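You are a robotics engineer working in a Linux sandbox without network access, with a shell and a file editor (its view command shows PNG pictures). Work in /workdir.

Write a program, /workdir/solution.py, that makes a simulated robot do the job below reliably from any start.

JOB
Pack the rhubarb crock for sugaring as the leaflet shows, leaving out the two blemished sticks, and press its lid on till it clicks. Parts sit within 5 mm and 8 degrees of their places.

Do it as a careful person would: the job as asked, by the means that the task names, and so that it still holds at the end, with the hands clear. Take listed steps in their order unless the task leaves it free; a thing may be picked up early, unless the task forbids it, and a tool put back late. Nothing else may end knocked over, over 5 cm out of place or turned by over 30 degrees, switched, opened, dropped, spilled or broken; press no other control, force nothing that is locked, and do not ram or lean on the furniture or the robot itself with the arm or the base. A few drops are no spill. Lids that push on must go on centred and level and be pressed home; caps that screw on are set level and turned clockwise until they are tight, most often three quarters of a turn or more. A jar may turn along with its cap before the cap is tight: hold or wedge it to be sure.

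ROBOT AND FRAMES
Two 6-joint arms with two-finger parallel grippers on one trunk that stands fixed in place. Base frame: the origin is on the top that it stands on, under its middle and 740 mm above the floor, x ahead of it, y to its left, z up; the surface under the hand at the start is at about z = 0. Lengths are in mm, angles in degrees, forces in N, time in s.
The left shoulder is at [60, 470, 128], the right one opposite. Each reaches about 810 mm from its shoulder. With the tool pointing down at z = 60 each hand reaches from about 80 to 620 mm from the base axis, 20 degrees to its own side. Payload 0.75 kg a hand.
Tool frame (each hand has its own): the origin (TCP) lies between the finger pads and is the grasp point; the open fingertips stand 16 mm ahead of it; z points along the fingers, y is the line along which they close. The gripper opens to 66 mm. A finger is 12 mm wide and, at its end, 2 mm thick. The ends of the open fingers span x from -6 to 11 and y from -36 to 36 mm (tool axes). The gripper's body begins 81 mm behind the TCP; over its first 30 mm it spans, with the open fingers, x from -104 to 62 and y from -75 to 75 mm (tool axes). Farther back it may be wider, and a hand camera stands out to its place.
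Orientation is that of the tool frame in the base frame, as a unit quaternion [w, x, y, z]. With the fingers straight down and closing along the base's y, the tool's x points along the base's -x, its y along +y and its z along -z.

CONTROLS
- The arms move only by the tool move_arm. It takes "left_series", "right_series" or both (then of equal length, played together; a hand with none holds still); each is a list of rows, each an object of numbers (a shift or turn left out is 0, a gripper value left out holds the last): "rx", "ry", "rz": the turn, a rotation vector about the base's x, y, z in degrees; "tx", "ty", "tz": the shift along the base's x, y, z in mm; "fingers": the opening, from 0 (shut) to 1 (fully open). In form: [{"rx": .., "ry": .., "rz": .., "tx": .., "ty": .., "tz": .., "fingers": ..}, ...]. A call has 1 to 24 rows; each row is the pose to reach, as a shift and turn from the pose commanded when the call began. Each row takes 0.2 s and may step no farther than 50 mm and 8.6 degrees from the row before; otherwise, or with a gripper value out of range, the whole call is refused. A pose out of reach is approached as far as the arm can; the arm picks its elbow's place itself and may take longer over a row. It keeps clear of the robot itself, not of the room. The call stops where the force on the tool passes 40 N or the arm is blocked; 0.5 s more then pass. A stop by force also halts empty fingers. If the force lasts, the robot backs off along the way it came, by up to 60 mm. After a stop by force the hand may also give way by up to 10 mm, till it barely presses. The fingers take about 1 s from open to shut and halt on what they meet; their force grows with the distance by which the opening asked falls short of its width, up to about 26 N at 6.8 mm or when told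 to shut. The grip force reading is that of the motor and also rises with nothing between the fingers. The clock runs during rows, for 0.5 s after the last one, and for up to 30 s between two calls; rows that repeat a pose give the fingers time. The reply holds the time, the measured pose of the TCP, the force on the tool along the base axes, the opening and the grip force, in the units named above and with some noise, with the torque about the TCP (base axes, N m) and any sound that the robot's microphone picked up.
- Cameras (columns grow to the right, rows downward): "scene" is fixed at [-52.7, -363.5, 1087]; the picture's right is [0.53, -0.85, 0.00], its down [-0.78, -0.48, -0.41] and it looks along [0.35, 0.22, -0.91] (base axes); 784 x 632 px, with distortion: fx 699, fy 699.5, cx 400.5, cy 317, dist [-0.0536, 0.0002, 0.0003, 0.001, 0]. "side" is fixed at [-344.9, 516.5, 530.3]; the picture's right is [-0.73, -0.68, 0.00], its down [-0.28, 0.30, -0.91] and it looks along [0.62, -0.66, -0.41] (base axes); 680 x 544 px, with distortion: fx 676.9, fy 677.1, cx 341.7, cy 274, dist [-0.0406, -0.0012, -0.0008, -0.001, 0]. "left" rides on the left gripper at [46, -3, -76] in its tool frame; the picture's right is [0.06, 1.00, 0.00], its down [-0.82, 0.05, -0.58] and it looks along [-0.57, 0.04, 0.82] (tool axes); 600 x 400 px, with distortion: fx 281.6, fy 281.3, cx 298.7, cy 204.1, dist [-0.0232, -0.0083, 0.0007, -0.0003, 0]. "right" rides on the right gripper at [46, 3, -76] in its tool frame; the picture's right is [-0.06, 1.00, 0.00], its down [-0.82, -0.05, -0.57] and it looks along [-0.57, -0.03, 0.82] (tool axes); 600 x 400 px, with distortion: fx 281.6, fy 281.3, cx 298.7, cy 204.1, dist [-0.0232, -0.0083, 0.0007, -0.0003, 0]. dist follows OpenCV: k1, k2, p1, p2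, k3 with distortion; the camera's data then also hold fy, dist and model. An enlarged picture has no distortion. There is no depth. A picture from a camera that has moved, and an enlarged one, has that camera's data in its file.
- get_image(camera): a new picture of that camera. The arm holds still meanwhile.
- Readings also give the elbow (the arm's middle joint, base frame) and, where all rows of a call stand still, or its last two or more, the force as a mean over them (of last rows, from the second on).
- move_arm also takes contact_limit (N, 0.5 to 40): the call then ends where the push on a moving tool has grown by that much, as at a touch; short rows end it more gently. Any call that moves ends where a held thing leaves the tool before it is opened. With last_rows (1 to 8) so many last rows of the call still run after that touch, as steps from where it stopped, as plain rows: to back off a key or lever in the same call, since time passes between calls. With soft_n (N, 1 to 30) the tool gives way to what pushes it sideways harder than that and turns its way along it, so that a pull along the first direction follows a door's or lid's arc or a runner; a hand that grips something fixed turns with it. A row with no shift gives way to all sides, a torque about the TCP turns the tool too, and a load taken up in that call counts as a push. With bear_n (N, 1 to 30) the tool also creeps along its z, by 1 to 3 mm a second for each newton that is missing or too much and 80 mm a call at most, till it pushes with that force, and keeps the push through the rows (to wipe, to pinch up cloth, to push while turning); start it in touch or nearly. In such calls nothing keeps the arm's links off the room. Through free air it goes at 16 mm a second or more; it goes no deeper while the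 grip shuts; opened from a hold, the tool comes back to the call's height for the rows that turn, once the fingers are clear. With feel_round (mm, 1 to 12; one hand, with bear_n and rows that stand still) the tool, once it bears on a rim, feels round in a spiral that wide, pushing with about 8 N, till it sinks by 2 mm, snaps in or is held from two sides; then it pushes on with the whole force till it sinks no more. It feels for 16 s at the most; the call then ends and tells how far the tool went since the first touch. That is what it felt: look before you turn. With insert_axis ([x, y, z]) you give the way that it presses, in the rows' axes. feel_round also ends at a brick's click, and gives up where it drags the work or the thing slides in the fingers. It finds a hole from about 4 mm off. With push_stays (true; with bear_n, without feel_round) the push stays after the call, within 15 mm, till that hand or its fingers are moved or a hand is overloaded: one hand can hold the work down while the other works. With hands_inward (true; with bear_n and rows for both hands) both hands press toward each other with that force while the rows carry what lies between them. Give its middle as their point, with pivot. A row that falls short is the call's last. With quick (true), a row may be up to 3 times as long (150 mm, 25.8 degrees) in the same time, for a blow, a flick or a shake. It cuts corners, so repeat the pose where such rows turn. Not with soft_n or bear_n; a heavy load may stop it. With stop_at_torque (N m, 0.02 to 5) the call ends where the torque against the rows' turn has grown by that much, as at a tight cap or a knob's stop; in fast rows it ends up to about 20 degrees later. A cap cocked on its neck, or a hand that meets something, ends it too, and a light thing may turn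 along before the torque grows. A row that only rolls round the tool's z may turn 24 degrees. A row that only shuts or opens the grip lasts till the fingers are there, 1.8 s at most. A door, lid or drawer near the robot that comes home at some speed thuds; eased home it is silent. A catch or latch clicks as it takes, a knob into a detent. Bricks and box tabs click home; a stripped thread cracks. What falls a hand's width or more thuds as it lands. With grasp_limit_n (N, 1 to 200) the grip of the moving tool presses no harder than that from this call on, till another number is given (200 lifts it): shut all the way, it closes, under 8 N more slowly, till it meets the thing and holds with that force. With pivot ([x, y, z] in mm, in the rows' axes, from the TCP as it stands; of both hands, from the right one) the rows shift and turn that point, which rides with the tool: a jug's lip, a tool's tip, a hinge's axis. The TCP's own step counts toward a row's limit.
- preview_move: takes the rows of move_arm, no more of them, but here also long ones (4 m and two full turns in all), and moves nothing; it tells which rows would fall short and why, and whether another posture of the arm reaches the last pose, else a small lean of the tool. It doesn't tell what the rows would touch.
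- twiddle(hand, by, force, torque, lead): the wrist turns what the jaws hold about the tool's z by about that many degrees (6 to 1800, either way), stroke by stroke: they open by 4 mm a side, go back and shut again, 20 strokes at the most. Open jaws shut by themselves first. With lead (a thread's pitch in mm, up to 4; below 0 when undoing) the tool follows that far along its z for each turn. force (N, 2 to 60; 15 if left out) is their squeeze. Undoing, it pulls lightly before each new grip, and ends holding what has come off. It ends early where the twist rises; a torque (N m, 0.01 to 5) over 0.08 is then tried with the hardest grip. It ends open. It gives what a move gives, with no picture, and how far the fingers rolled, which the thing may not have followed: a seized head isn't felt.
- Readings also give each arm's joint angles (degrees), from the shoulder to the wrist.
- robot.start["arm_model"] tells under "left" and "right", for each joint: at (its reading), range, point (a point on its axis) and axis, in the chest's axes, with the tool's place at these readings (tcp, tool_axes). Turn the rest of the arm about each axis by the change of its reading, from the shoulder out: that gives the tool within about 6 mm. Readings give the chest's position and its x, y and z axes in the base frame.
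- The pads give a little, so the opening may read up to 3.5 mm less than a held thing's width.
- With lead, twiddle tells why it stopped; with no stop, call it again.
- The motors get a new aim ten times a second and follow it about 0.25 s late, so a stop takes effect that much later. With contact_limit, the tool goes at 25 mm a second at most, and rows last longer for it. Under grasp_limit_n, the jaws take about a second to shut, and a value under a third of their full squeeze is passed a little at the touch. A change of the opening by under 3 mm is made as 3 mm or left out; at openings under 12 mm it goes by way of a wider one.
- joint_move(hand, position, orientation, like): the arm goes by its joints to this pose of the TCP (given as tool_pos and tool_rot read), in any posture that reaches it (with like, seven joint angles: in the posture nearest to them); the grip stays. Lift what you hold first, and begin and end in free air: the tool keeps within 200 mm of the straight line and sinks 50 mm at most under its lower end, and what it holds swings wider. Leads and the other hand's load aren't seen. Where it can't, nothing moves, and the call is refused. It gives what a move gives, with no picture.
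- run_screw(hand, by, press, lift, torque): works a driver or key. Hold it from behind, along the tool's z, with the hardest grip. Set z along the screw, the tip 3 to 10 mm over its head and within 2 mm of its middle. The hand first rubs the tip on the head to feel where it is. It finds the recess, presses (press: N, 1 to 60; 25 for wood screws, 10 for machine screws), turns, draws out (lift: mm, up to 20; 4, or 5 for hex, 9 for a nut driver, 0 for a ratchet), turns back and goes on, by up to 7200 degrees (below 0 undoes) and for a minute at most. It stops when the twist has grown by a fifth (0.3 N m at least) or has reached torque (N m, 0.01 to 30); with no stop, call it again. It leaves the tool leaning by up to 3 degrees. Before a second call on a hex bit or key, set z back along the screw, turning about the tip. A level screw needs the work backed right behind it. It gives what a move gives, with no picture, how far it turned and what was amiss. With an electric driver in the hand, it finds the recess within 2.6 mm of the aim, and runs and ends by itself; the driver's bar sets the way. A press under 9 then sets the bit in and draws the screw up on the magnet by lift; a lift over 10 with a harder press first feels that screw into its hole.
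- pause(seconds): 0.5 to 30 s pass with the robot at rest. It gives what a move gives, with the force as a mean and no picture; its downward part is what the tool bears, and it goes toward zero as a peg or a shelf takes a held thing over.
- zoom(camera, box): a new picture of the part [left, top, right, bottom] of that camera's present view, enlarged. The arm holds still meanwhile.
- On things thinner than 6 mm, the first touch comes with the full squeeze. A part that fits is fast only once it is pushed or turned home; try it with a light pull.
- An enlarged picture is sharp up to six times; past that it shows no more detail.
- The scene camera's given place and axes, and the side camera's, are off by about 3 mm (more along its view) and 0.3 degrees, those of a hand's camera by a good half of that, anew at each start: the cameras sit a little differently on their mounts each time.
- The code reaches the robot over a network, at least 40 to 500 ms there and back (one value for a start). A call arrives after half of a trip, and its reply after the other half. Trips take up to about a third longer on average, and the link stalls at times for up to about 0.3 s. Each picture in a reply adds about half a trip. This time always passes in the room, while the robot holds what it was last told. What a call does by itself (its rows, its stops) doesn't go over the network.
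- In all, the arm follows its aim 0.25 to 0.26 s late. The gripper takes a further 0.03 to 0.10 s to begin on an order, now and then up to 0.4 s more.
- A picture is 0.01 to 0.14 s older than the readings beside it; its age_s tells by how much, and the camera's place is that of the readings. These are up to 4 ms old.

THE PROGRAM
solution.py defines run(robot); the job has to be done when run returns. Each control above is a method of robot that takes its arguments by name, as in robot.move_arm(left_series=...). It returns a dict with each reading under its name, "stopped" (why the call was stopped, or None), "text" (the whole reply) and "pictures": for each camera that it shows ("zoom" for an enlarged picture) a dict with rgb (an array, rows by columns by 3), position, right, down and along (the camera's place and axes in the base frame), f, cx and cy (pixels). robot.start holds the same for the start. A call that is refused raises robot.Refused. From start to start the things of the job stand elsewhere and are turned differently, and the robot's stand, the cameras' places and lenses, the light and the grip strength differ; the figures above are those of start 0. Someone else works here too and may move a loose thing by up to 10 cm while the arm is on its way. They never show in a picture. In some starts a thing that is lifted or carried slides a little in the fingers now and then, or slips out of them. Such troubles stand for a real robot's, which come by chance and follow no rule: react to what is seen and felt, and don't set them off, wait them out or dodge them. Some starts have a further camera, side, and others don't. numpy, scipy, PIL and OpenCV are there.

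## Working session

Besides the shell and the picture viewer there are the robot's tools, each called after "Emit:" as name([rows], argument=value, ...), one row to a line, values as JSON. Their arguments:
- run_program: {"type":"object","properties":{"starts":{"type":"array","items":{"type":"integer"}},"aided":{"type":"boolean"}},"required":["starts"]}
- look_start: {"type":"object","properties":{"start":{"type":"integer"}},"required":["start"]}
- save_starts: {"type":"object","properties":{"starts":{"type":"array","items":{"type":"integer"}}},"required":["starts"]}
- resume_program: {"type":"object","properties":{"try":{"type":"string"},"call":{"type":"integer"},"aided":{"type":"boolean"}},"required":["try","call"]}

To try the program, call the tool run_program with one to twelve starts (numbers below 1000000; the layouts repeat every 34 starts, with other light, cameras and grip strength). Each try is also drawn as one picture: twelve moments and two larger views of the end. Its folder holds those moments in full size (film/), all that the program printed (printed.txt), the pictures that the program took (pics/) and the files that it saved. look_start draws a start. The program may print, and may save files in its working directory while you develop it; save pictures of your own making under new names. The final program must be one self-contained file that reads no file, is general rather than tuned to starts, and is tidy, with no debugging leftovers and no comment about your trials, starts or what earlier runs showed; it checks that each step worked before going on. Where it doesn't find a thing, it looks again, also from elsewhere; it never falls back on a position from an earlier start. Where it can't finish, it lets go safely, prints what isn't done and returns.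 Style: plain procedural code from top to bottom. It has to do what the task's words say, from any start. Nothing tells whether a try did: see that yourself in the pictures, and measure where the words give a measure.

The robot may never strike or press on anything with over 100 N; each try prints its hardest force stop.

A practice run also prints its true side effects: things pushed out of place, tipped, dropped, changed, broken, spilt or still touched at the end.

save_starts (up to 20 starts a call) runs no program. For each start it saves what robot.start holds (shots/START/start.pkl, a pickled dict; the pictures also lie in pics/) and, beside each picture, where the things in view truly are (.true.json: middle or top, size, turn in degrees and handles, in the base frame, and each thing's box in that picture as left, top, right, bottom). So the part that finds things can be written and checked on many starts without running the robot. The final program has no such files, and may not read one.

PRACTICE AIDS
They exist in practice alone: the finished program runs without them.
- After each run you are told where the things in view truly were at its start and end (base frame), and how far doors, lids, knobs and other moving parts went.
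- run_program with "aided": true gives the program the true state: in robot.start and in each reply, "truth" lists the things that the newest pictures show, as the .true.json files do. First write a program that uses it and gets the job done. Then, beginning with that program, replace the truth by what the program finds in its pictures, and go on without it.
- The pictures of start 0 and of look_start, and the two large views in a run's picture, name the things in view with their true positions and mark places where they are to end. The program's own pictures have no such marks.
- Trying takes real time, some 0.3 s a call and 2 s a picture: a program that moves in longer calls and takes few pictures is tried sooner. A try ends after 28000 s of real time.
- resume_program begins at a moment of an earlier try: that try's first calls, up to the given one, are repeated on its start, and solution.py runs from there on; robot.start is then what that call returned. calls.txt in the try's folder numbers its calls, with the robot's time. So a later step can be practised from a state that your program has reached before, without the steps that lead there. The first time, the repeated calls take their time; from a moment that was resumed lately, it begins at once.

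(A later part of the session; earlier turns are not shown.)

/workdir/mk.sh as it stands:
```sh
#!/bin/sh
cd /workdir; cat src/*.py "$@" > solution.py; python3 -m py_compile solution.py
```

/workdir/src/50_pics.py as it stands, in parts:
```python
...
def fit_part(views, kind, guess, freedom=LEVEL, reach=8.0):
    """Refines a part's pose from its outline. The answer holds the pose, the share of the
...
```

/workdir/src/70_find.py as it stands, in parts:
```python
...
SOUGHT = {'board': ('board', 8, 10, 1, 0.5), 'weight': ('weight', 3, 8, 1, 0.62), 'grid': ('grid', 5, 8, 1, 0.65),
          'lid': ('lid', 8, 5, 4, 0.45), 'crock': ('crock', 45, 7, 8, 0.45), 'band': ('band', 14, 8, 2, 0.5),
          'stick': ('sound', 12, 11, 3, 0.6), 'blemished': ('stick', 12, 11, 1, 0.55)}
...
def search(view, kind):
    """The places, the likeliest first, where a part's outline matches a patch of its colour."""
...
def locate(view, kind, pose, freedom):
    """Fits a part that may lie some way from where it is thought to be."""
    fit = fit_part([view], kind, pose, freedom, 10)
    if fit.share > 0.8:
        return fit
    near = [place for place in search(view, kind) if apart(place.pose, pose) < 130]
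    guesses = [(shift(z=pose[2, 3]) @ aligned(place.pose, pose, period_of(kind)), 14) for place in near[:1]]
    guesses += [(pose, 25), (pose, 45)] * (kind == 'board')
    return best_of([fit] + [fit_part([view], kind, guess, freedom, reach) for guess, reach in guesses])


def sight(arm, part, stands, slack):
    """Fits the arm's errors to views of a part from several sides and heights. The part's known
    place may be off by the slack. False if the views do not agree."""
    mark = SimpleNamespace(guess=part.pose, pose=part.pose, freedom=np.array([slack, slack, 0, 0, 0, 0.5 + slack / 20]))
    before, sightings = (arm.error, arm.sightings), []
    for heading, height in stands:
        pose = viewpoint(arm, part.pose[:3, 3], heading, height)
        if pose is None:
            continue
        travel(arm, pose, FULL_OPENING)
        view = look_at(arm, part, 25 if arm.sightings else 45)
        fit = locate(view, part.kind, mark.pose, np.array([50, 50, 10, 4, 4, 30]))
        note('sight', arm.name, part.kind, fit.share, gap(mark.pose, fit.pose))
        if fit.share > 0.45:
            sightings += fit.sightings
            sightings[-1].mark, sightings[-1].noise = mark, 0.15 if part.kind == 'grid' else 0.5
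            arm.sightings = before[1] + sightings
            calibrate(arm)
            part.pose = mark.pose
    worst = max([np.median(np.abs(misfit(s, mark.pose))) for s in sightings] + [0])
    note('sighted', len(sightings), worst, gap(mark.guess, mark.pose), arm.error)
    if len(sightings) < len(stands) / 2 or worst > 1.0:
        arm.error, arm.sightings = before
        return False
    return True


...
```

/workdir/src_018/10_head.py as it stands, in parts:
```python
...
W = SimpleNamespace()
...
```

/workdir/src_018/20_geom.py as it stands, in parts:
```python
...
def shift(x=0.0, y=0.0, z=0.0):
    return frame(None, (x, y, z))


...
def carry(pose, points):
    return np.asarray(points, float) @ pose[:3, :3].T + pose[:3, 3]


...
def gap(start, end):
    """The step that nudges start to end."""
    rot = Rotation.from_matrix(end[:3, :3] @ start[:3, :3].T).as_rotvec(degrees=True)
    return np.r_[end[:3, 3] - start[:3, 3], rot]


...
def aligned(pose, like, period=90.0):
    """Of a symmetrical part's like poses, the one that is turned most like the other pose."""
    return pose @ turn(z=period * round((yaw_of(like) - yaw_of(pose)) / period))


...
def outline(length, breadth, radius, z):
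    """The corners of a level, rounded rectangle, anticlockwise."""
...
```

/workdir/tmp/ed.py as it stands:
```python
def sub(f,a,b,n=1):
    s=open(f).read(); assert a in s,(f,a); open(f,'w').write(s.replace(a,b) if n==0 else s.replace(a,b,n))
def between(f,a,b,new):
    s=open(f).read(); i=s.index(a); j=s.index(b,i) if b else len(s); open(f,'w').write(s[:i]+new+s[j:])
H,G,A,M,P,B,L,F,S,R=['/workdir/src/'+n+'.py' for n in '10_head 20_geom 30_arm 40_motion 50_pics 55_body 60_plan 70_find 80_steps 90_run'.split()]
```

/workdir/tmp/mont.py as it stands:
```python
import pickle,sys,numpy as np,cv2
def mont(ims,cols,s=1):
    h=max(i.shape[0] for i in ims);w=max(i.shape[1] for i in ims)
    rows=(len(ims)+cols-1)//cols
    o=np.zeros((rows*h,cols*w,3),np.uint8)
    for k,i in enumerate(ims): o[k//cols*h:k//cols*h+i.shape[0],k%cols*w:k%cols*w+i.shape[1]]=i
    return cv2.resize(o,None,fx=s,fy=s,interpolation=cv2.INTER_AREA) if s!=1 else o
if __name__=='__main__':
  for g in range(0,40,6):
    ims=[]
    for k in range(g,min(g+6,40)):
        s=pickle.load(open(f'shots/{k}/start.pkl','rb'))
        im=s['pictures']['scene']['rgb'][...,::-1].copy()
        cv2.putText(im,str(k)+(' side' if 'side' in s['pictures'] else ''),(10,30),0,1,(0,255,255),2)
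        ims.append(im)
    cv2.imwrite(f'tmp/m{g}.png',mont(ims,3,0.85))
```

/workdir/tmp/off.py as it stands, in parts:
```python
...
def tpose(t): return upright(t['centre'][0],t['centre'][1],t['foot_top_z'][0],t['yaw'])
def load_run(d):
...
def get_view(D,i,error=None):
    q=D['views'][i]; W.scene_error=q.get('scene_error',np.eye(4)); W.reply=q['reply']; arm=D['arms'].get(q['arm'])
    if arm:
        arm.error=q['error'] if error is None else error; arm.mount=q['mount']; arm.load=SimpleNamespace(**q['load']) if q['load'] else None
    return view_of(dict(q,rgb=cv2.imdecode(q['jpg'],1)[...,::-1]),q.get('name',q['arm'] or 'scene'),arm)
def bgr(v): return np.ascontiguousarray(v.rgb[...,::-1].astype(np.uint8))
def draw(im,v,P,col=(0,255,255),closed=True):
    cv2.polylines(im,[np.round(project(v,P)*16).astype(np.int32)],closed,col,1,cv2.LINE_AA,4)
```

Emit:
run_program(starts=[1052,1039,1050,1048], aided=true)

```text
start 1052: the program ran to its end; ended at 877 s after 639 calls; force stops 0; side effects: none; picture: runs/020_start1052/film.png
truly, at the start (base frame, mm): glass crock middle [385.0, -179.0, 28.0], turned -97.0 degrees; drain grid middle [238.0, -356.0, 35.0], turned -76.0 degrees; sound rhubarb stick middle [96.0, 189.0, 9.0], turned 96.0 degrees; sound rhubarb stick middle [296.0, 90.0, 17.0], turned 0.0 degrees; sound rhubarb stick middle [182.0, -192.0, 9.0], turned -166.0 degrees; sound rhubarb stick middle [222.0, -78.0, 14.0], turned -126.0 degrees; sound rhubarb stick middle [428.0, 190.0, 17.0], turned -3.0 degrees; sound rhubarb stick middle [462.0, 146.0, 17.0], turned 0.0 degrees; sound rhubarb stick middle [436.0, 262.0, 9.0], turned 178.0 degrees; sound rhubarb stick middle [317.0, 220.0, 17.0], turned 148.0 degrees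; crock weight middle [418.0, -364.0, 11.0], turned 28.0 degrees; crock lid middle [301.0, -595.0, 29.0], turned -180.0 degrees; blemished rhubarb stick middle [299.0, 144.0, 17.0], turned -6.0 degrees; blemished rhubarb stick middle [418.0, 28.0, 17.0], turned -4.0 degrees; rhubarb board middle [359.0, 86.0, 4.0], turned -94.0 degrees; screw band middle [320.0, 300.0, 10.0], turned -90.0 degrees
truly, at the end (base frame, mm): glass crock middle [385.0, -179.0, 28.0], turned -97.0 degrees; drain grid middle [386.0, -178.0, 40.0], turned -97.0 degrees; sound rhubarb stick middle [367.0, -177.0, 38.0], turned 85.0 degrees; sound rhubarb stick middle [384.0, -195.0, 20.0], turned 173.0 degrees; sound rhubarb stick middle [381.0, -220.0, 20.0], turned 173.0 degrees; sound rhubarb stick middle [391.0, -137.0, 20.0], turned 173.0 degrees; sound rhubarb stick middle [427.0, -183.0, 38.0], turned -97.0 degrees; sound rhubarb stick middle [387.0, -160.0, 20.0], turned -5.0 degrees; sound rhubarb stick middle [403.0, -181.0, 38.0], turned -98.0 degrees; sound rhubarb stick middle [345.0, -175.0, 38.0], turned 83.0 degrees; crock weight middle [386.0, -178.0, 58.0], turned 83.0 degrees; crock lid middle [385.0, -179.0, 77.0], turned -97.0 degrees; filled jam jar middle [250.0, 710.0, 37.0], turned -82.0 degrees; glass jar lid middle [311.0, 380.0, 8.0], turned -90.0 degrees; glass jar lid middle [235.0, 380.0, 8.0], turned -90.0 degrees; glass jar lid middle [387.0, 380.0, 8.0], turned -90.0 degrees
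Trouble: a stick slid in the fingers.
The crock is packed and its lid has clicked.

start 1039: the program ran to its end; ended at 1154 s after 668 calls; force stops 0; side effects: none; picture: runs/020_start1039/film.png
truly, at the start (base frame, mm): glass crock middle [351.0, -175.0, 28.0], turned -92.0 degrees; drain grid middle [278.0, -347.0, 35.0], turned -77.0 degrees; sound rhubarb stick middle [503.0, 72.0, 14.0], turned 176.0 degrees; sound rhubarb stick middle [397.0, 75.0, 17.0], turned -53.0 degrees; sound rhubarb stick middle [184.0, -152.0, 9.0], turned 91.0 degrees; sound rhubarb stick middle [73.0, -9.0, 9.0], turned -95.0 degrees; sound rhubarb stick middle [393.0, 228.0, 9.0], turned 171.0 degrees; sound rhubarb stick middle [461.0, -179.0, 9.0], turned 72.0 degrees; sound rhubarb stick middle [109.0, 178.0, 9.0], turned 161.0 degrees; sound rhubarb stick middle [413.0, -58.0, 17.0], turned -3.0 degrees; crock weight middle [452.0, -348.0, 11.0], turned 96.0 degrees; crock lid middle [352.0, -582.0, 29.0], turned 170.0 degrees; blemished rhubarb stick middle [287.0, 104.0, 17.0], turned -2.0 degrees; rhubarb board middle [350.0, 50.0, 4.0], turned -90.0 degrees; blemished rhubarb stick middle [413.0, -4.0, 17.0], turned -1.0 degrees; screw band middle [320.0, 300.0, 10.0], turned -90.0 degrees
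truly, at the end (base frame, mm): glass crock middle [352.0, -174.0, 28.0], turned -92.0 degrees; drain grid middle [353.0, -173.0, 40.0], turned -91.0 degrees; sound rhubarb stick middle [393.0, -174.0, 38.0], turned 88.0 degrees; sound rhubarb stick middle [353.0, -156.0, 20.0], turned 177.0 degrees; sound rhubarb stick middle [350.0, -191.0, 20.0], turned -1.0 degrees; sound rhubarb stick middle [310.0, -172.0, 38.0], turned -91.0 degrees; sound rhubarb stick middle [368.0, -176.0, 38.0], turned 90.0 degrees; sound rhubarb stick middle [353.0, -214.0, 20.0], turned 178.0 degrees; sound rhubarb stick middle [332.0, -174.0, 38.0], turned 90.0 degrees; sound rhubarb stick middle [353.0, -132.0, 20.0], turned -2.0 degrees; crock weight middle [353.0, -172.0, 58.0], turned 88.0 degrees; crock lid middle [352.0, -174.0, 77.0], turned -92.0 degrees; glass jar lid middle [311.0, 380.0, 8.0], turned -90.0 degrees; glass jar lid middle [387.0, 380.0, 8.0], turned -90.0 degrees; glass jar lid middle [235.0, 380.0, 8.0], turned -90.0 degrees; glass jar lid middle [463.0, 380.0, 8.0], turned -90.0 degrees
Trouble: the left arm could not be calibrated.
Trouble: the left arm could not be calibrated.
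The crock is packed and its lid has clicked.

start 1050: the program ran to its end; ended at 710 s after 571 calls; force stops 0; side effects: none; picture: runs/020_start1050/film.png
truly, at the start (base frame, mm): glass crock middle [173.0, -265.0, 28.0], turned -175.0 degrees; drain grid middle [242.0, -435.0, 35.0], turned -112.0 degrees; sound rhubarb stick middle [142.0, 155.0, 9.0], turned 95.0 degrees; sound rhubarb stick middle [475.0, 212.0, 9.0], turned -165.0 degrees; sound rhubarb stick middle [329.0, -202.0, 9.0], turned 27.0 degrees; sound rhubarb stick middle [270.0, -87.0, 17.0], turned -165.0 degrees; sound rhubarb stick middle [432.0, 19.0, 17.0], turned -155.0 degrees; sound rhubarb stick middle [436.0, 71.0, 17.0], turned 8.0 degrees; sound rhubarb stick middle [116.0, -67.0, 9.0], turned -51.0 degrees; sound rhubarb stick middle [375.0, -315.0, 9.0], turned 167.0 degrees; crock weight middle [474.0, -420.0, 11.0], turned -91.0 degrees; crock lid middle [270.0, -602.0, 29.0], turned -51.0 degrees; glass jar lid middle [387.0, 330.0, 8.0], turned -90.0 degrees; glass jar lid middle [463.0, 330.0, 8.0], turned -90.0 degrees; jar closing leaflet middle [634.0, 515.0, 133.0], turned -90.0 degrees; glass jar lid middle [311.0, 330.0, 8.0], turned -90.0 degrees
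truly, at the end (base frame, mm): glass crock middle [173.0, -266.0, 28.0], turned -175.0 degrees; drain grid middle [172.0, -266.0, 40.0], turned -85.0 degrees; sound rhubarb stick middle [131.0, -271.0, 38.0], turned 95.0 degrees; sound rhubarb stick middle [155.0, -268.0, 38.0], turned -87.0 degrees; sound rhubarb stick middle [175.0, -308.0, 20.0], turned 5.0 degrees; sound rhubarb stick middle [169.0, -249.0, 20.0], turned -176.0 degrees; sound rhubarb stick middle [214.0, -261.0, 38.0], turned -85.0 degrees; sound rhubarb stick middle [190.0, -266.0, 38.0], turned -86.0 degrees; sound rhubarb stick middle [167.0, -225.0, 20.0], turned -175.0 degrees; sound rhubarb stick middle [173.0, -286.0, 20.0], turned -176.0 degrees; crock weight middle [172.0, -267.0, 58.0], turned -85.0 degrees; crock lid middle [173.0, -266.0, 77.0], turned 5.0 degrees; filled jam jar middle [250.0, 660.0, 37.0], turned -82.0 degrees; filled jam jar middle [360.0, 660.0, 37.0], turned -69.0 degrees; filled jam jar middle [265.0, 760.0, 37.0], turned -104.0 degrees; glass jar lid middle [311.0, 330.0, 8.0], turned -90.0 degrees
Trouble: a stick slid in the fingers.
The crock is packed and its lid has clicked.

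start 1048: the program ran to its end; ended at 669 s after 524 calls; force stops 0; side effects: none; picture: runs/020_start1048/film.png
truly, at the start (base frame, mm): glass crock middle [288.0, -193.0, 28.0], turned -92.0 degrees; drain grid middle [182.0, -348.0, 35.0], turned -33.0 degrees; sound rhubarb stick middle [104.0, 147.0, 14.0], turned -152.0 degrees; sound rhubarb stick middle [150.0, -206.0, 9.0], turned -166.0 degrees; sound rhubarb stick middle [224.0, 32.0, 17.0], turned 119.0 degrees; sound rhubarb stick middle [371.0, -35.0, 17.0], turned 177.0 degrees; sound rhubarb stick middle [261.0, -123.0, 11.0], turned 5.0 degrees; sound rhubarb stick middle [125.0, 13.0, 14.0], turned -6.0 degrees; sound rhubarb stick middle [392.0, -175.0, 9.0], turned 79.0 degrees; sound rhubarb stick middle [350.0, 216.0, 17.0], turned -152.0 degrees; crock weight middle [359.0, -343.0, 11.0], turned -108.0 degrees; crock lid middle [341.0, -558.0, 29.0], turned 110.0 degrees; blemished rhubarb stick middle [348.0, 19.0, 17.0], turned 9.0 degrees; rhubarb board middle [277.0, 61.0, 4.0], turned -80.0 degrees; blemished rhubarb stick middle [206.0, 104.0, 17.0], turned 7.0 degrees; rhubarb crock leaflet middle [553.0, -182.0, 133.0], turned -88.0 degrees
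truly, at the end (base frame, mm): glass crock middle [288.0, -195.0, 28.0], turned -91.0 degrees; drain grid middle [288.0, -195.0, 40.0], turned -1.0 degrees; sound rhubarb stick middle [247.0, -196.0, 38.0], turned -91.0 degrees; sound rhubarb stick middle [289.0, -156.0, 20.0], turned 179.0 degrees; sound rhubarb stick middle [289.0, -178.0, 20.0], turned 0.0 degrees; sound rhubarb stick middle [287.0, -215.0, 20.0], turned 177.0 degrees; sound rhubarb stick middle [271.0, -196.0, 38.0], turned -91.0 degrees; sound rhubarb stick middle [329.0, -195.0, 38.0], turned -91.0 degrees; sound rhubarb stick middle [287.0, -237.0, 20.0], turned 179.0 degrees; sound rhubarb stick middle [305.0, -197.0, 38.0], turned 91.0 degrees; crock weight middle [288.0, -195.0, 58.0], turned -91.0 degrees; crock lid middle [288.0, -195.0, 77.0], turned 179.0 degrees; filled jam jar middle [310.0, 710.0, 37.0], turned -69.0 degrees; filled jam jar middle [200.0, 710.0, 37.0], turned -82.0 degrees; glass jar lid middle [337.0, 380.0, 8.0], turned -90.0 degrees; glass jar lid middle [261.0, 380.0, 8.0], turned -90.0 degrees
Trouble: the stick does not lie in the hand as it should.
The crock is packed and its lid has clicked.
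```

```bash
cd /workdir/runs && grep -E "sight|TROUBLE|survey" 020_start1039/dev.txt | grep -v "^ " | cut -c1-130 | head -60; echo; grep -B8 -A14 TROUBLE 020_start1048/dev.txt | cut -c1-150
```

```text
5 survey []
7 sight right grid 0.98 [ 16.6 -10.6  -1.7  -4.8  -3.4   3.1]
9 sight right grid 0.99 [-3.2  1.  -0.2 -0.7 -0.2 -0. ]
12 sight right grid 0.98 [ 0.5 -0.4  0.2 -0.4 -0.4  0. ]
14 sight right grid 0.99 [ 0.1 -0.3 -0.2 -0.2 -0.3 -0. ]
16 sight right grid 1.0 [-0.3 -0.  -0.1  0.2 -0.1 -0.1]
16 sighted 5 0.04 [-2.7 12.8  0.   0.   0.   0.2] [-0.51 -0.05 -0.36  5.49  0.79  1.51 -0.01  0.03 -0.    0.3  -1.42 -0.28  0.17  
59 sight right grid 0.99 [ 1.   1.1  0.   0.  -0.2  0.3]
61 sight right grid 0.97 [-0.3 -0.  -0.2 -0.1 -0.1  0. ]
61 sighted 2 0.05 [ 1.6 -0.3  0.   0.   0.   0.3] [-0.7  -0.1  -0.29  5.39  0.87  1.35  0.01 -0.02 -0.05  0.09 -1.28  0.36  0.25  
197 sight left board 0.53 [-4.1 55.2 -1.7 -6.2  0.2  1.5]
199 sight left board 0.24 [ -2.1  11.2 -15.   -9.7   2.2  -1.8]
201 sight left board 0.42 [16.5  8.1  5.8 -9.   1.7 -1.4]
203 sight left board 0.52 [  1.   19.8 -12.9  -9.8  -0.3  -0.2]
203 sighted 2 2.19 [-1.2  5.6  0.   0.   0.  -0.1] [ -2.69   1.78  -1.86   1.41  -1.18   0.28   0.06  -0.14   0.09   2.96 -14.24  
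207 survey []
210 sight left board 0.54 [-10.6  56.7  -2.   -6.1   0.3   1.7]
212 sight left board 0.24 [ -2.7  11.2 -10.1  -8.5   3.4   0.1]
214 sight left board 0.44 [14.9 10.   7.7 -9.3 -1.6 -0.3]
216 sight left board 0.54 [ -0.3  21.3 -10.1 -10.1   0.5   0.7]
216 sighted 2 1.96 [-1.3  5.7  0.   0.   0.  -0.2] [ -2.54   1.83  -2.27   1.75  -1.45  -0.03   0.08  -0.17   0.14   3.24 -14.51  
219 survey []
222 sight left board 0.52 [-9.3 50.9 -1.6 -6.1  0.2  1.9]
224 sight left board 0.25 [ -2.3  11.3 -10.   -8.9   3.7  -1.2]
226 sight left board 0.43 [14.1  8.9  5.4 -8.6 -0.4 -0.6]
228 sight left board 0.52 [ -0.5  19.  -13.6  -9.6  -1.    0.3]
228 sighted 2 2.12 [-1.4  5.4  0.   0.   0.  -0.1] [ -2.27   1.79  -1.88   1.58  -1.11   1.01   0.06  -0.15   0.09   3.67 -13.72  
231 survey []
231 TROUBLE the left arm could not be calibrated
232 survey []
235 sight left board 0.56 [-11.4  57.   -3.   -6.1  -1.1   1.8]
237 sight left board 0.25 [-3.2 12.2 -8.3 -9.3  5.2 -0.8]
239 sight left board 0.43 [16.2  7.3  5.8 -9.2  1.2 -0.6]
241 sight left board 0.55 [ -0.2  19.5 -12.6 -10.1  -0.7   0.5]
241 sighted 2 2.26 [-1.5  5.4  0.   0.   0.  -0.1] [ -2.37   1.82  -1.95   1.43  -1.72   0.93   0.08  -0.15   0.1    3.78 -13.79  
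244 survey []
247 sight left board 0.54 [-9.9 51.4 -3.  -6.2 -0.8  1.9]
249 sight left board 0.25 [ -3.3  10.1 -16.3 -10.3   0.5  -1.6]
251 sight left board 0.43 [13.9 10.   6.5 -8.8 -2.1 -0.2]
253 sight left board 0.53 [  0.6  18.8 -12.   -9.7  -0.4   0.4]
253 sighted 2 2.26 [-1.3  5.4  0.   0.   0.  -0.1] [ -2.58   1.8   -1.83   1.86  -1.25   0.77   0.08  -0.14   0.08   3.35 -13.74  
256 survey []
259 sight left board 0.52 [-10.9  57.2  -2.   -6.2   0.4   1.6]
261 sight left board 0.27 [  3.2   2.6 -17.5  -3.5   2.2  -3.6]
263 sight left board 0.45 [15.3 16.1  3.  -8.4 -3.2 -4.2]
265 sight left board 0.53 [  4.   20.8 -15.4  -9.5  -0.4  -3.6]
265 sighted 2 2.43 [-1.6  5.3  0.   0.   0.  -0.1] [ -2.15   1.82  -1.87   1.37  -1.74   1.89   0.08  -0.15   0.07   3.99 -13.57  
268 survey []
268 TROUBLE the left arm could not be calibrated
269 survey []
272 sight left board 0.53 [-8.8 51.5 -1.1 -6.2  0.6  1.8]
274 sight left board 0.25 [ -1.5  13.2  -8.6 -10.7   4.3  -2.8]
276 sight left board 0.43 [15.3  7.6  5.5 -8.7  0.5 -0.9]
278 sight left board 0.52 [  1.   19.4 -11.2  -9.5   0.5  -0. ]
278 sighted 2 2.05 [-1.1  5.3  0.   0.   0.  -0.1] [ -2.56   1.83  -1.82   1.88  -1.38   0.68   0.08  -0.14   0.07   2.91 -13.65  
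281 survey []
284 sight left board 0.93 [ -7.1 -43.5  10.1  -6.2   1.7   1.5]
286 sight left board 0.9 [ 2.2 -1.6  0.6 -0.4 -0.2 -0.1]
288 sight left board 0.91 [ 2.4 -0.5  0.5  0.1  0.1 -0.1]
290 sight left board 0.89 [-0.6  0.  -0.2 -0.2  0.2  0. ]

237 stick right None [ 266.9 -116.3    9.     5.7    0. ] 6.72
239 refit stick 0.84 [-0.1 -3.6  3.1 -0.   0.4 -0. ] 5.87
239 neighbour board 0.56 [-0.8  0.4]
239 room 5.49 5.5
241 refit stick 0.78 [ 0.5  0.3  2.4 -0.   0.1 -0. ] nan
246 descend [-0.  -0.  -0.6 -0.1 -0.1  0.2] [-0.6, 0.6, 3.4] 30.7
246 grip [-0.  -0.  -0.6 -0.1 -0.1  0.2] [-0.6, 0.6, 3.4]
249 load stick 0.35 [ 2.1  1.4 -0.5 -0.4 -4.9 -0.9] 0 21.2
249 TROUBLE the stick does not lie in the hand as it should
260 survey []
260 stick left None [105.7 152.2  13.7  28.4   5.4] 0.46
263 sight left board 0.9 [-5.3 -1.9 -2.8  0.2 -0.4 -4.2]
265 sight left board 0.96 [ 0.9 -1.7  0.7  0.  -0.3  0. ]
267 sight left board 0.95 [ 0.3  0.3 -1.1 -0.1  0.1  0. ]
269 sight left board 0.88 [-0.1 -0.3  0.2 -0.1  0.1 -0. ]
269 sighted 4 0.12 [-0.3 -0.2  0.   0.   0.  -0. ] [ 0.52 -0.2  -0.09 -0.74  0.22 -3.71  0.01 -0.01  0.02  0.7   0.48  0.22  0.   -0.06  0.06  0.39 -0
269 stick left None [105.7 152.2  13.7  28.4   5.4] 0.46
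271 refit stick 0.67 [ 2.3 -4.7  0.3 -0.6  0.8 -0.4] 2.38
271 neighbour board 0.0 [0. 0.]
271 room 8.72 7.57
274 refit stick 0.72 [ 0.2  0.1  1.4  0.  -0.   0.1] 2.36
279 descend [ 0.1  0.1 -0.7  0.1  0.1 -0.3] [0.8, -1.4, 4.6] 38.0
279 grip [ 0.1  0.1 -0.7  0.1  0.1 -0.3] [0.8, -1.4, 4.6]
```

```bash
cd /workdir/tmp && python3 - <<'E'
from off import *
D=load_run('/workdir/runs/020_start1039'); W.parts=[]
B=tpose([t for t in D['start']['truth'] if t['name']=='rhubarb board'][0])
ims=[]
for c in (197,284):
    v=get_view(D,D['idx'][c]); im=bgr(v)
    draw(im,v,carry(B,outline(290,250,12,8)))
    SOUGHT['board']=('board',8,10,1,0.15)
    P=search(v,'board'); print([(gap(aligned(B,p.pose,180),p.pose)[[0,1,5]],round(float(p.match),2)) for p in P])
    SOUGHT['board']=('board',8,10,1,0.5)
    f=locate(v,'board',B,np.array([50,50,10,4,4,30])); draw(im,v,carry(f.pose,outline(290,250,12,8)),(0,0,255)); print(f.share,gap(B,f.pose))
    for dx,dy in ((0,0),(30,0),(-30,0),(0,30),(0,-30)):
        f=fit_part([v],'board',shift(dx,dy)@B,np.array([50,50,10,4,4,30]),25); print('  ',dx,dy,round(f.share,2),gap(B,f.pose))
    ims.append(im)
cv2.imwrite('v.png',np.hstack([cv2.resize(i,(600,400)) for i in ims]))
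E
```

```text
[(array([ -6., -62.,   6.]), 0.39), (array([-24., 174.,   3.]), 0.17)]
0.8966839199937137 [-12.11 -35.37  10.88  -6.18   1.6    1.73]
   0 0 0.44 [-12.62  10.22   8.67  -6.26   3.69   1.63]
   30 0 0.0 [30.  0.  0.  0.  0.  0.]
   -30 0 0.45 [-12.52  10.85   9.13  -6.23   4.04   1.63]
   0 30 0.53 [-16.05  65.05  -1.59  -6.17   0.2    1.82]
   0 -30 0.9 [-12.11 -35.37  10.88  -6.18   1.6    1.73]
[(array([ -6., -60.,   6.]), 0.39), (array([308.,  66.,  60.]), 0.18), (array([-22., 174.,   3.]), 0.17)]
0.9148146154249043 [-12.15 -35.5   10.14  -6.17   1.68   1.61]
   0 0 0.44 [-13.74   8.6    4.71  -6.29   1.07   1.6 ]
   30 0 0.0 [30.  0.  0.  0.  0.  0.]
   -30 0 0.44 [-13.4    9.25   5.4   -6.33   1.79   1.56]
   0 30 0.51 [-15.77  65.11  -2.19  -6.14   0.31   1.64]
   0 -30 0.91 [-12.15 -35.5   10.14  -6.18   1.67   1.61]
```

View /workdir/tmp/v.png

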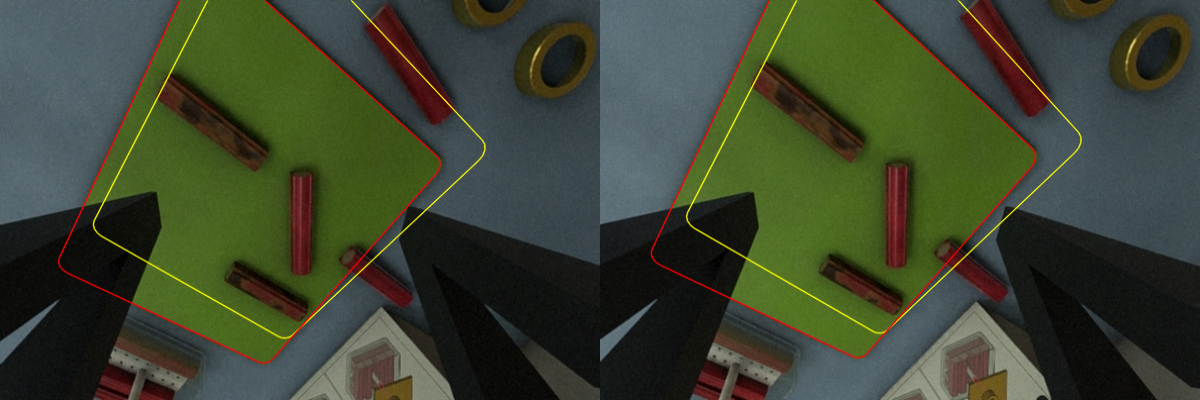

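```bash
cd /workdir && cat runs/01[3-8]*/dev.txt runs/020*/dev.txt | awk '$2=="sight"{print $3,$4,$5}' | sort | awk '{k=$1" "$2; n[k]++; if(n[k]<=50) s[k]=s[k]" "$3} END{for(k in n) print k,n[k],s[k]}'; for k in refit load crock; do cat runs/01[5-8]*/dev.txt runs/020*/dev.txt | awk -v k=$k '$2==k{ if(k=="crock") print k,"-",$3; else print k,$3,$4}' | sort | awk '{k=$1" "$2; n[k]++; if(n[k]<=14) s[k]=s[k]" "$3} END{for(k in n) print k,n[k],s[k]}'; done;  cat runs/01[5-8]*/dev.txt runs/020*/dev.txt | grep "in place" | awk '{print $4,$5}' | sort |  awk '{k=$1; n[k]++; if(n[k]<=8) s[k]=s[k]" "$2} END{for(k in n) print k,n[k],s[k]}'; cat runs/01[5-8]*/dev.txt runs/020*/dev.txt | grep TROUBLE | cut -d' ' -f3- | sort | uniq -c
```

```text
left board 220  0.24 0.24 0.25 0.25 0.25 0.25 0.27 0.42 0.43 0.43 0.43 0.43 0.44 0.45 0.52 0.52 0.52 0.52 0.52 0.53 0.53 0.53 0.53 0.54 0.54 0.54 0.55 0.56 0.73 0.74 0.74 0.74 0.76 0.77 0.77 0.78 0.78 0.79 0.79 0.79 0.79 0.8 0.8 0.8 0.8 0.81 0.81 0.81 0.81 0.82
right grid 341  0.0 0.0 0.0 0.0 0.76 0.78 0.8 0.8 0.8 0.8 0.8 0.81 0.82 0.82 0.82 0.83 0.83 0.83 0.83 0.84 0.84 0.84 0.85 0.85 0.85 0.85 0.85 0.85 0.85 0.85 0.85 0.85 0.86 0.86 0.86 0.86 0.87 0.87 0.87 0.87 0.88 0.88 0.88 0.88 0.88 0.88 0.89 0.89 0.89 0.89
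refit weight 70  0.0 0.87 0.91 0.92 0.92 0.92 0.93 0.93 0.93 0.94 0.94 0.94 0.94 0.94
refit stick 1158  0.6 0.6 0.61 0.61 0.62 0.62 0.62 0.63 0.63 0.64 0.64 0.64 0.64 0.64
refit grid 69  0.0 0.84 0.88 0.9 0.91 0.91 0.91 0.91 0.92 0.92 0.93 0.93 0.94 0.94
refit lid 74  0.0 0.0 0.0 0.82 0.87 0.87 0.87 0.88 0.9 0.91 0.91 0.91 0.91 0.92
load weight 90  0.83 0.83 0.84 0.87 0.9 0.91 0.91 0.91 0.91 0.92 0.92 0.92 0.92 0.93
load lid 90  0.76 0.77 0.78 0.79 0.85 0.86 0.87 0.87 0.88 0.88 0.88 0.89 0.89 0.89
load stick 536  0.35 0.42 0.48 0.49 0.51 0.51 0.51 0.51 0.51 0.51 0.52 0.53 0.55 0.55
load grid 90  0.85 0.9 0.91 0.91 0.91 0.91 0.91 0.91 0.91 0.92 0.92 0.92 0.92 0.92
crock - 1280  0.46 0.57 0.58 0.58 0.59 0.59 0.59 0.59 0.59 0.59 0.59 0.6 0.61 0.61
grid 34  0.75 0.78 0.81 0.83 0.84 0.84 0.85 0.86
weight 33  0.92 0.93 0.93 0.94 0.95 0.95 0.95 0.95
lid 33  0.79 0.86 0.88 0.91 0.91 0.91 0.92 0.92
      5 a stick slid in the fingers
      9 no stick could be picked up
      1 the grid is not where it was
      2 the left arm could not be calibrated
      1 the lid did not click
      3 the lid is not where it was
      1 the stick does not lie in the hand as it should
      1 the weight is not where it was
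      1 the weight slipped out of the fingers
```

```bash
cd /workdir && grep -l "lid did not click" runs/*/dev.txt; f=$(grep -l "lid did not click" runs/01[5-9]*/dev.txt | head -1); grep -B16 -A22 "lid did not click" $f | cut -c1-140 | grep -v TRUE; python3 - <<'E'
exec(open('/workdir/tmp/ed.py').read())
sub(F,"""    guesses += [(pose, 25), (pose, 45)] * (kind == 'board')
""","""    if kind != 'crock':
        guesses += [(shift(x, y) @ pose, 25) for x, y in product((0, -35, 35), repeat=2)]
""")
sub(F,"""        if fit.share > 0.45:
            sightings += fit.sightings""","""        if fit.share > 0.62:
            sightings += fit.sightings""")
E
```

```text
runs/015_start229/dev.txt
522 crock 0.97 [ 0.4  0.1 -0.   0. ]
522 top 0.96 [ 1.  -0.2]
524 refit lid 0.94 [-0.2 -1.5 -1.4  0.   0.   0.2] 
524 room 13.88 12.09
528 refit lid 0.87 [-0.5  0.1  0.7  0.   0.   0.1] 
533 descend [ 0.5  0.5 -0.3 -0.2  0.2 -0.2] [1.0, 1.0, 4.3] 49.9
533 grip [ 0.5  0.5 -0.3 -0.2  0.2 -0.2] [1.0, 1.0, 4.3]
536 load lid 0.97 [-0.4 -1.1 -0.1 -0.2  1.1 -0.1] 0 28.6
538 load lid 0.85 [-0.2  0.6 -0.4  0.   0.1  0. ] 0 28.6
548 lid 52.0 None [ -0.9  -4.4 -10.3  -0.9   0.7  -0.6] [0.7, 3.0, 10.1] None
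549 lid 50.0 None [-0.6 -4.9 -8.6 -1.1  0.8 -0.6] [0.6, 2.7, 16.4] None
550 lid 48.0 None [-0.5 -4.7 -8.6 -1.2  1.  -0.6] [-0.9, 1.7, 21.1] None
551 lid 46.0 None [-0.9 -4.8 -8.5 -1.3  1.1 -0.5] [2.5, 6.5, 31.3] None
552 lid 44.0 None [-1.5 -4.9 -7.2 -1.5  1.1 -0.1] [4.0, 8.3, 37.3] None
553 lid 42.0 stopped in row 5 (right hand): the force on the tool passed its limit at 40 N (the readings are from after the stop); the comma
553 TROUBLE the lid did not click
562 survey []
565 crock 0.97 [ 0.1 -0.2 -0.1 -0. ]
565 top 0.98 [ 1.  -0.2]
567 refit lid 0.95 [-0.4 -0.6 -0.5  0.  -0.   1.4] 
567 room 12.08 11.39
570 refit lid 0.87 [-0.5  0.1  0.6  0.  -0.   0.1] 
575 descend [-0.2 -0.2 -0.2  0.1 -0.1 -0.2] [-0.1, 1.2, 5.6] 50.0
575 grip [-0.2 -0.2 -0.2  0.1 -0.1 -0.2] [-0.1, 1.2, 5.6]
578 load lid 0.97 [-0.3 -0.  -0.1  0.   1.2  0. ] 0 28.6
580 load lid 0.89 [-0.1 -0.3 -0.6 -0.2 -0.   0. ] 0 28.6
585 lid 52.0 None [-0.2 -0.1 -4.3  0.1 -0.1 -0. ] [0.0, 1.2, 5.4] None
586 lid 50.0 None [-0.  -0.5 -1.1  0.  -0.2 -0.1] [0.5, 1.0, 4.1] None
587 lid 48.0 None [-0.   0.1 -0.6 -0.4  0.3  0.1] [7.1, 10.3, 1.9] None
588 lid 46.0 None [-0.   0.5 -0.1 -0.2  0.2 -0. ] [-6.1, -5.9, 1.9] None
589 lid 44.0 None [-0.3  0.2  0.2 -0.3  0.3 -0.1] [-1.3, -0.9, 13.7] None
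590 lid 42.0 None [ 0.1 -0.2  1.  -0.1  0.1 -0.1] [-4.0, -6.5, 16.6] snap
594 in place lid 0.91 [-0.1  0.6 -2.2  1.   0.5 -0. ]
```

```bash
cd /workdir && python3 tmp/strip.py; ./mk.sh tmp/dev.py
```

```text
1722 lines
```

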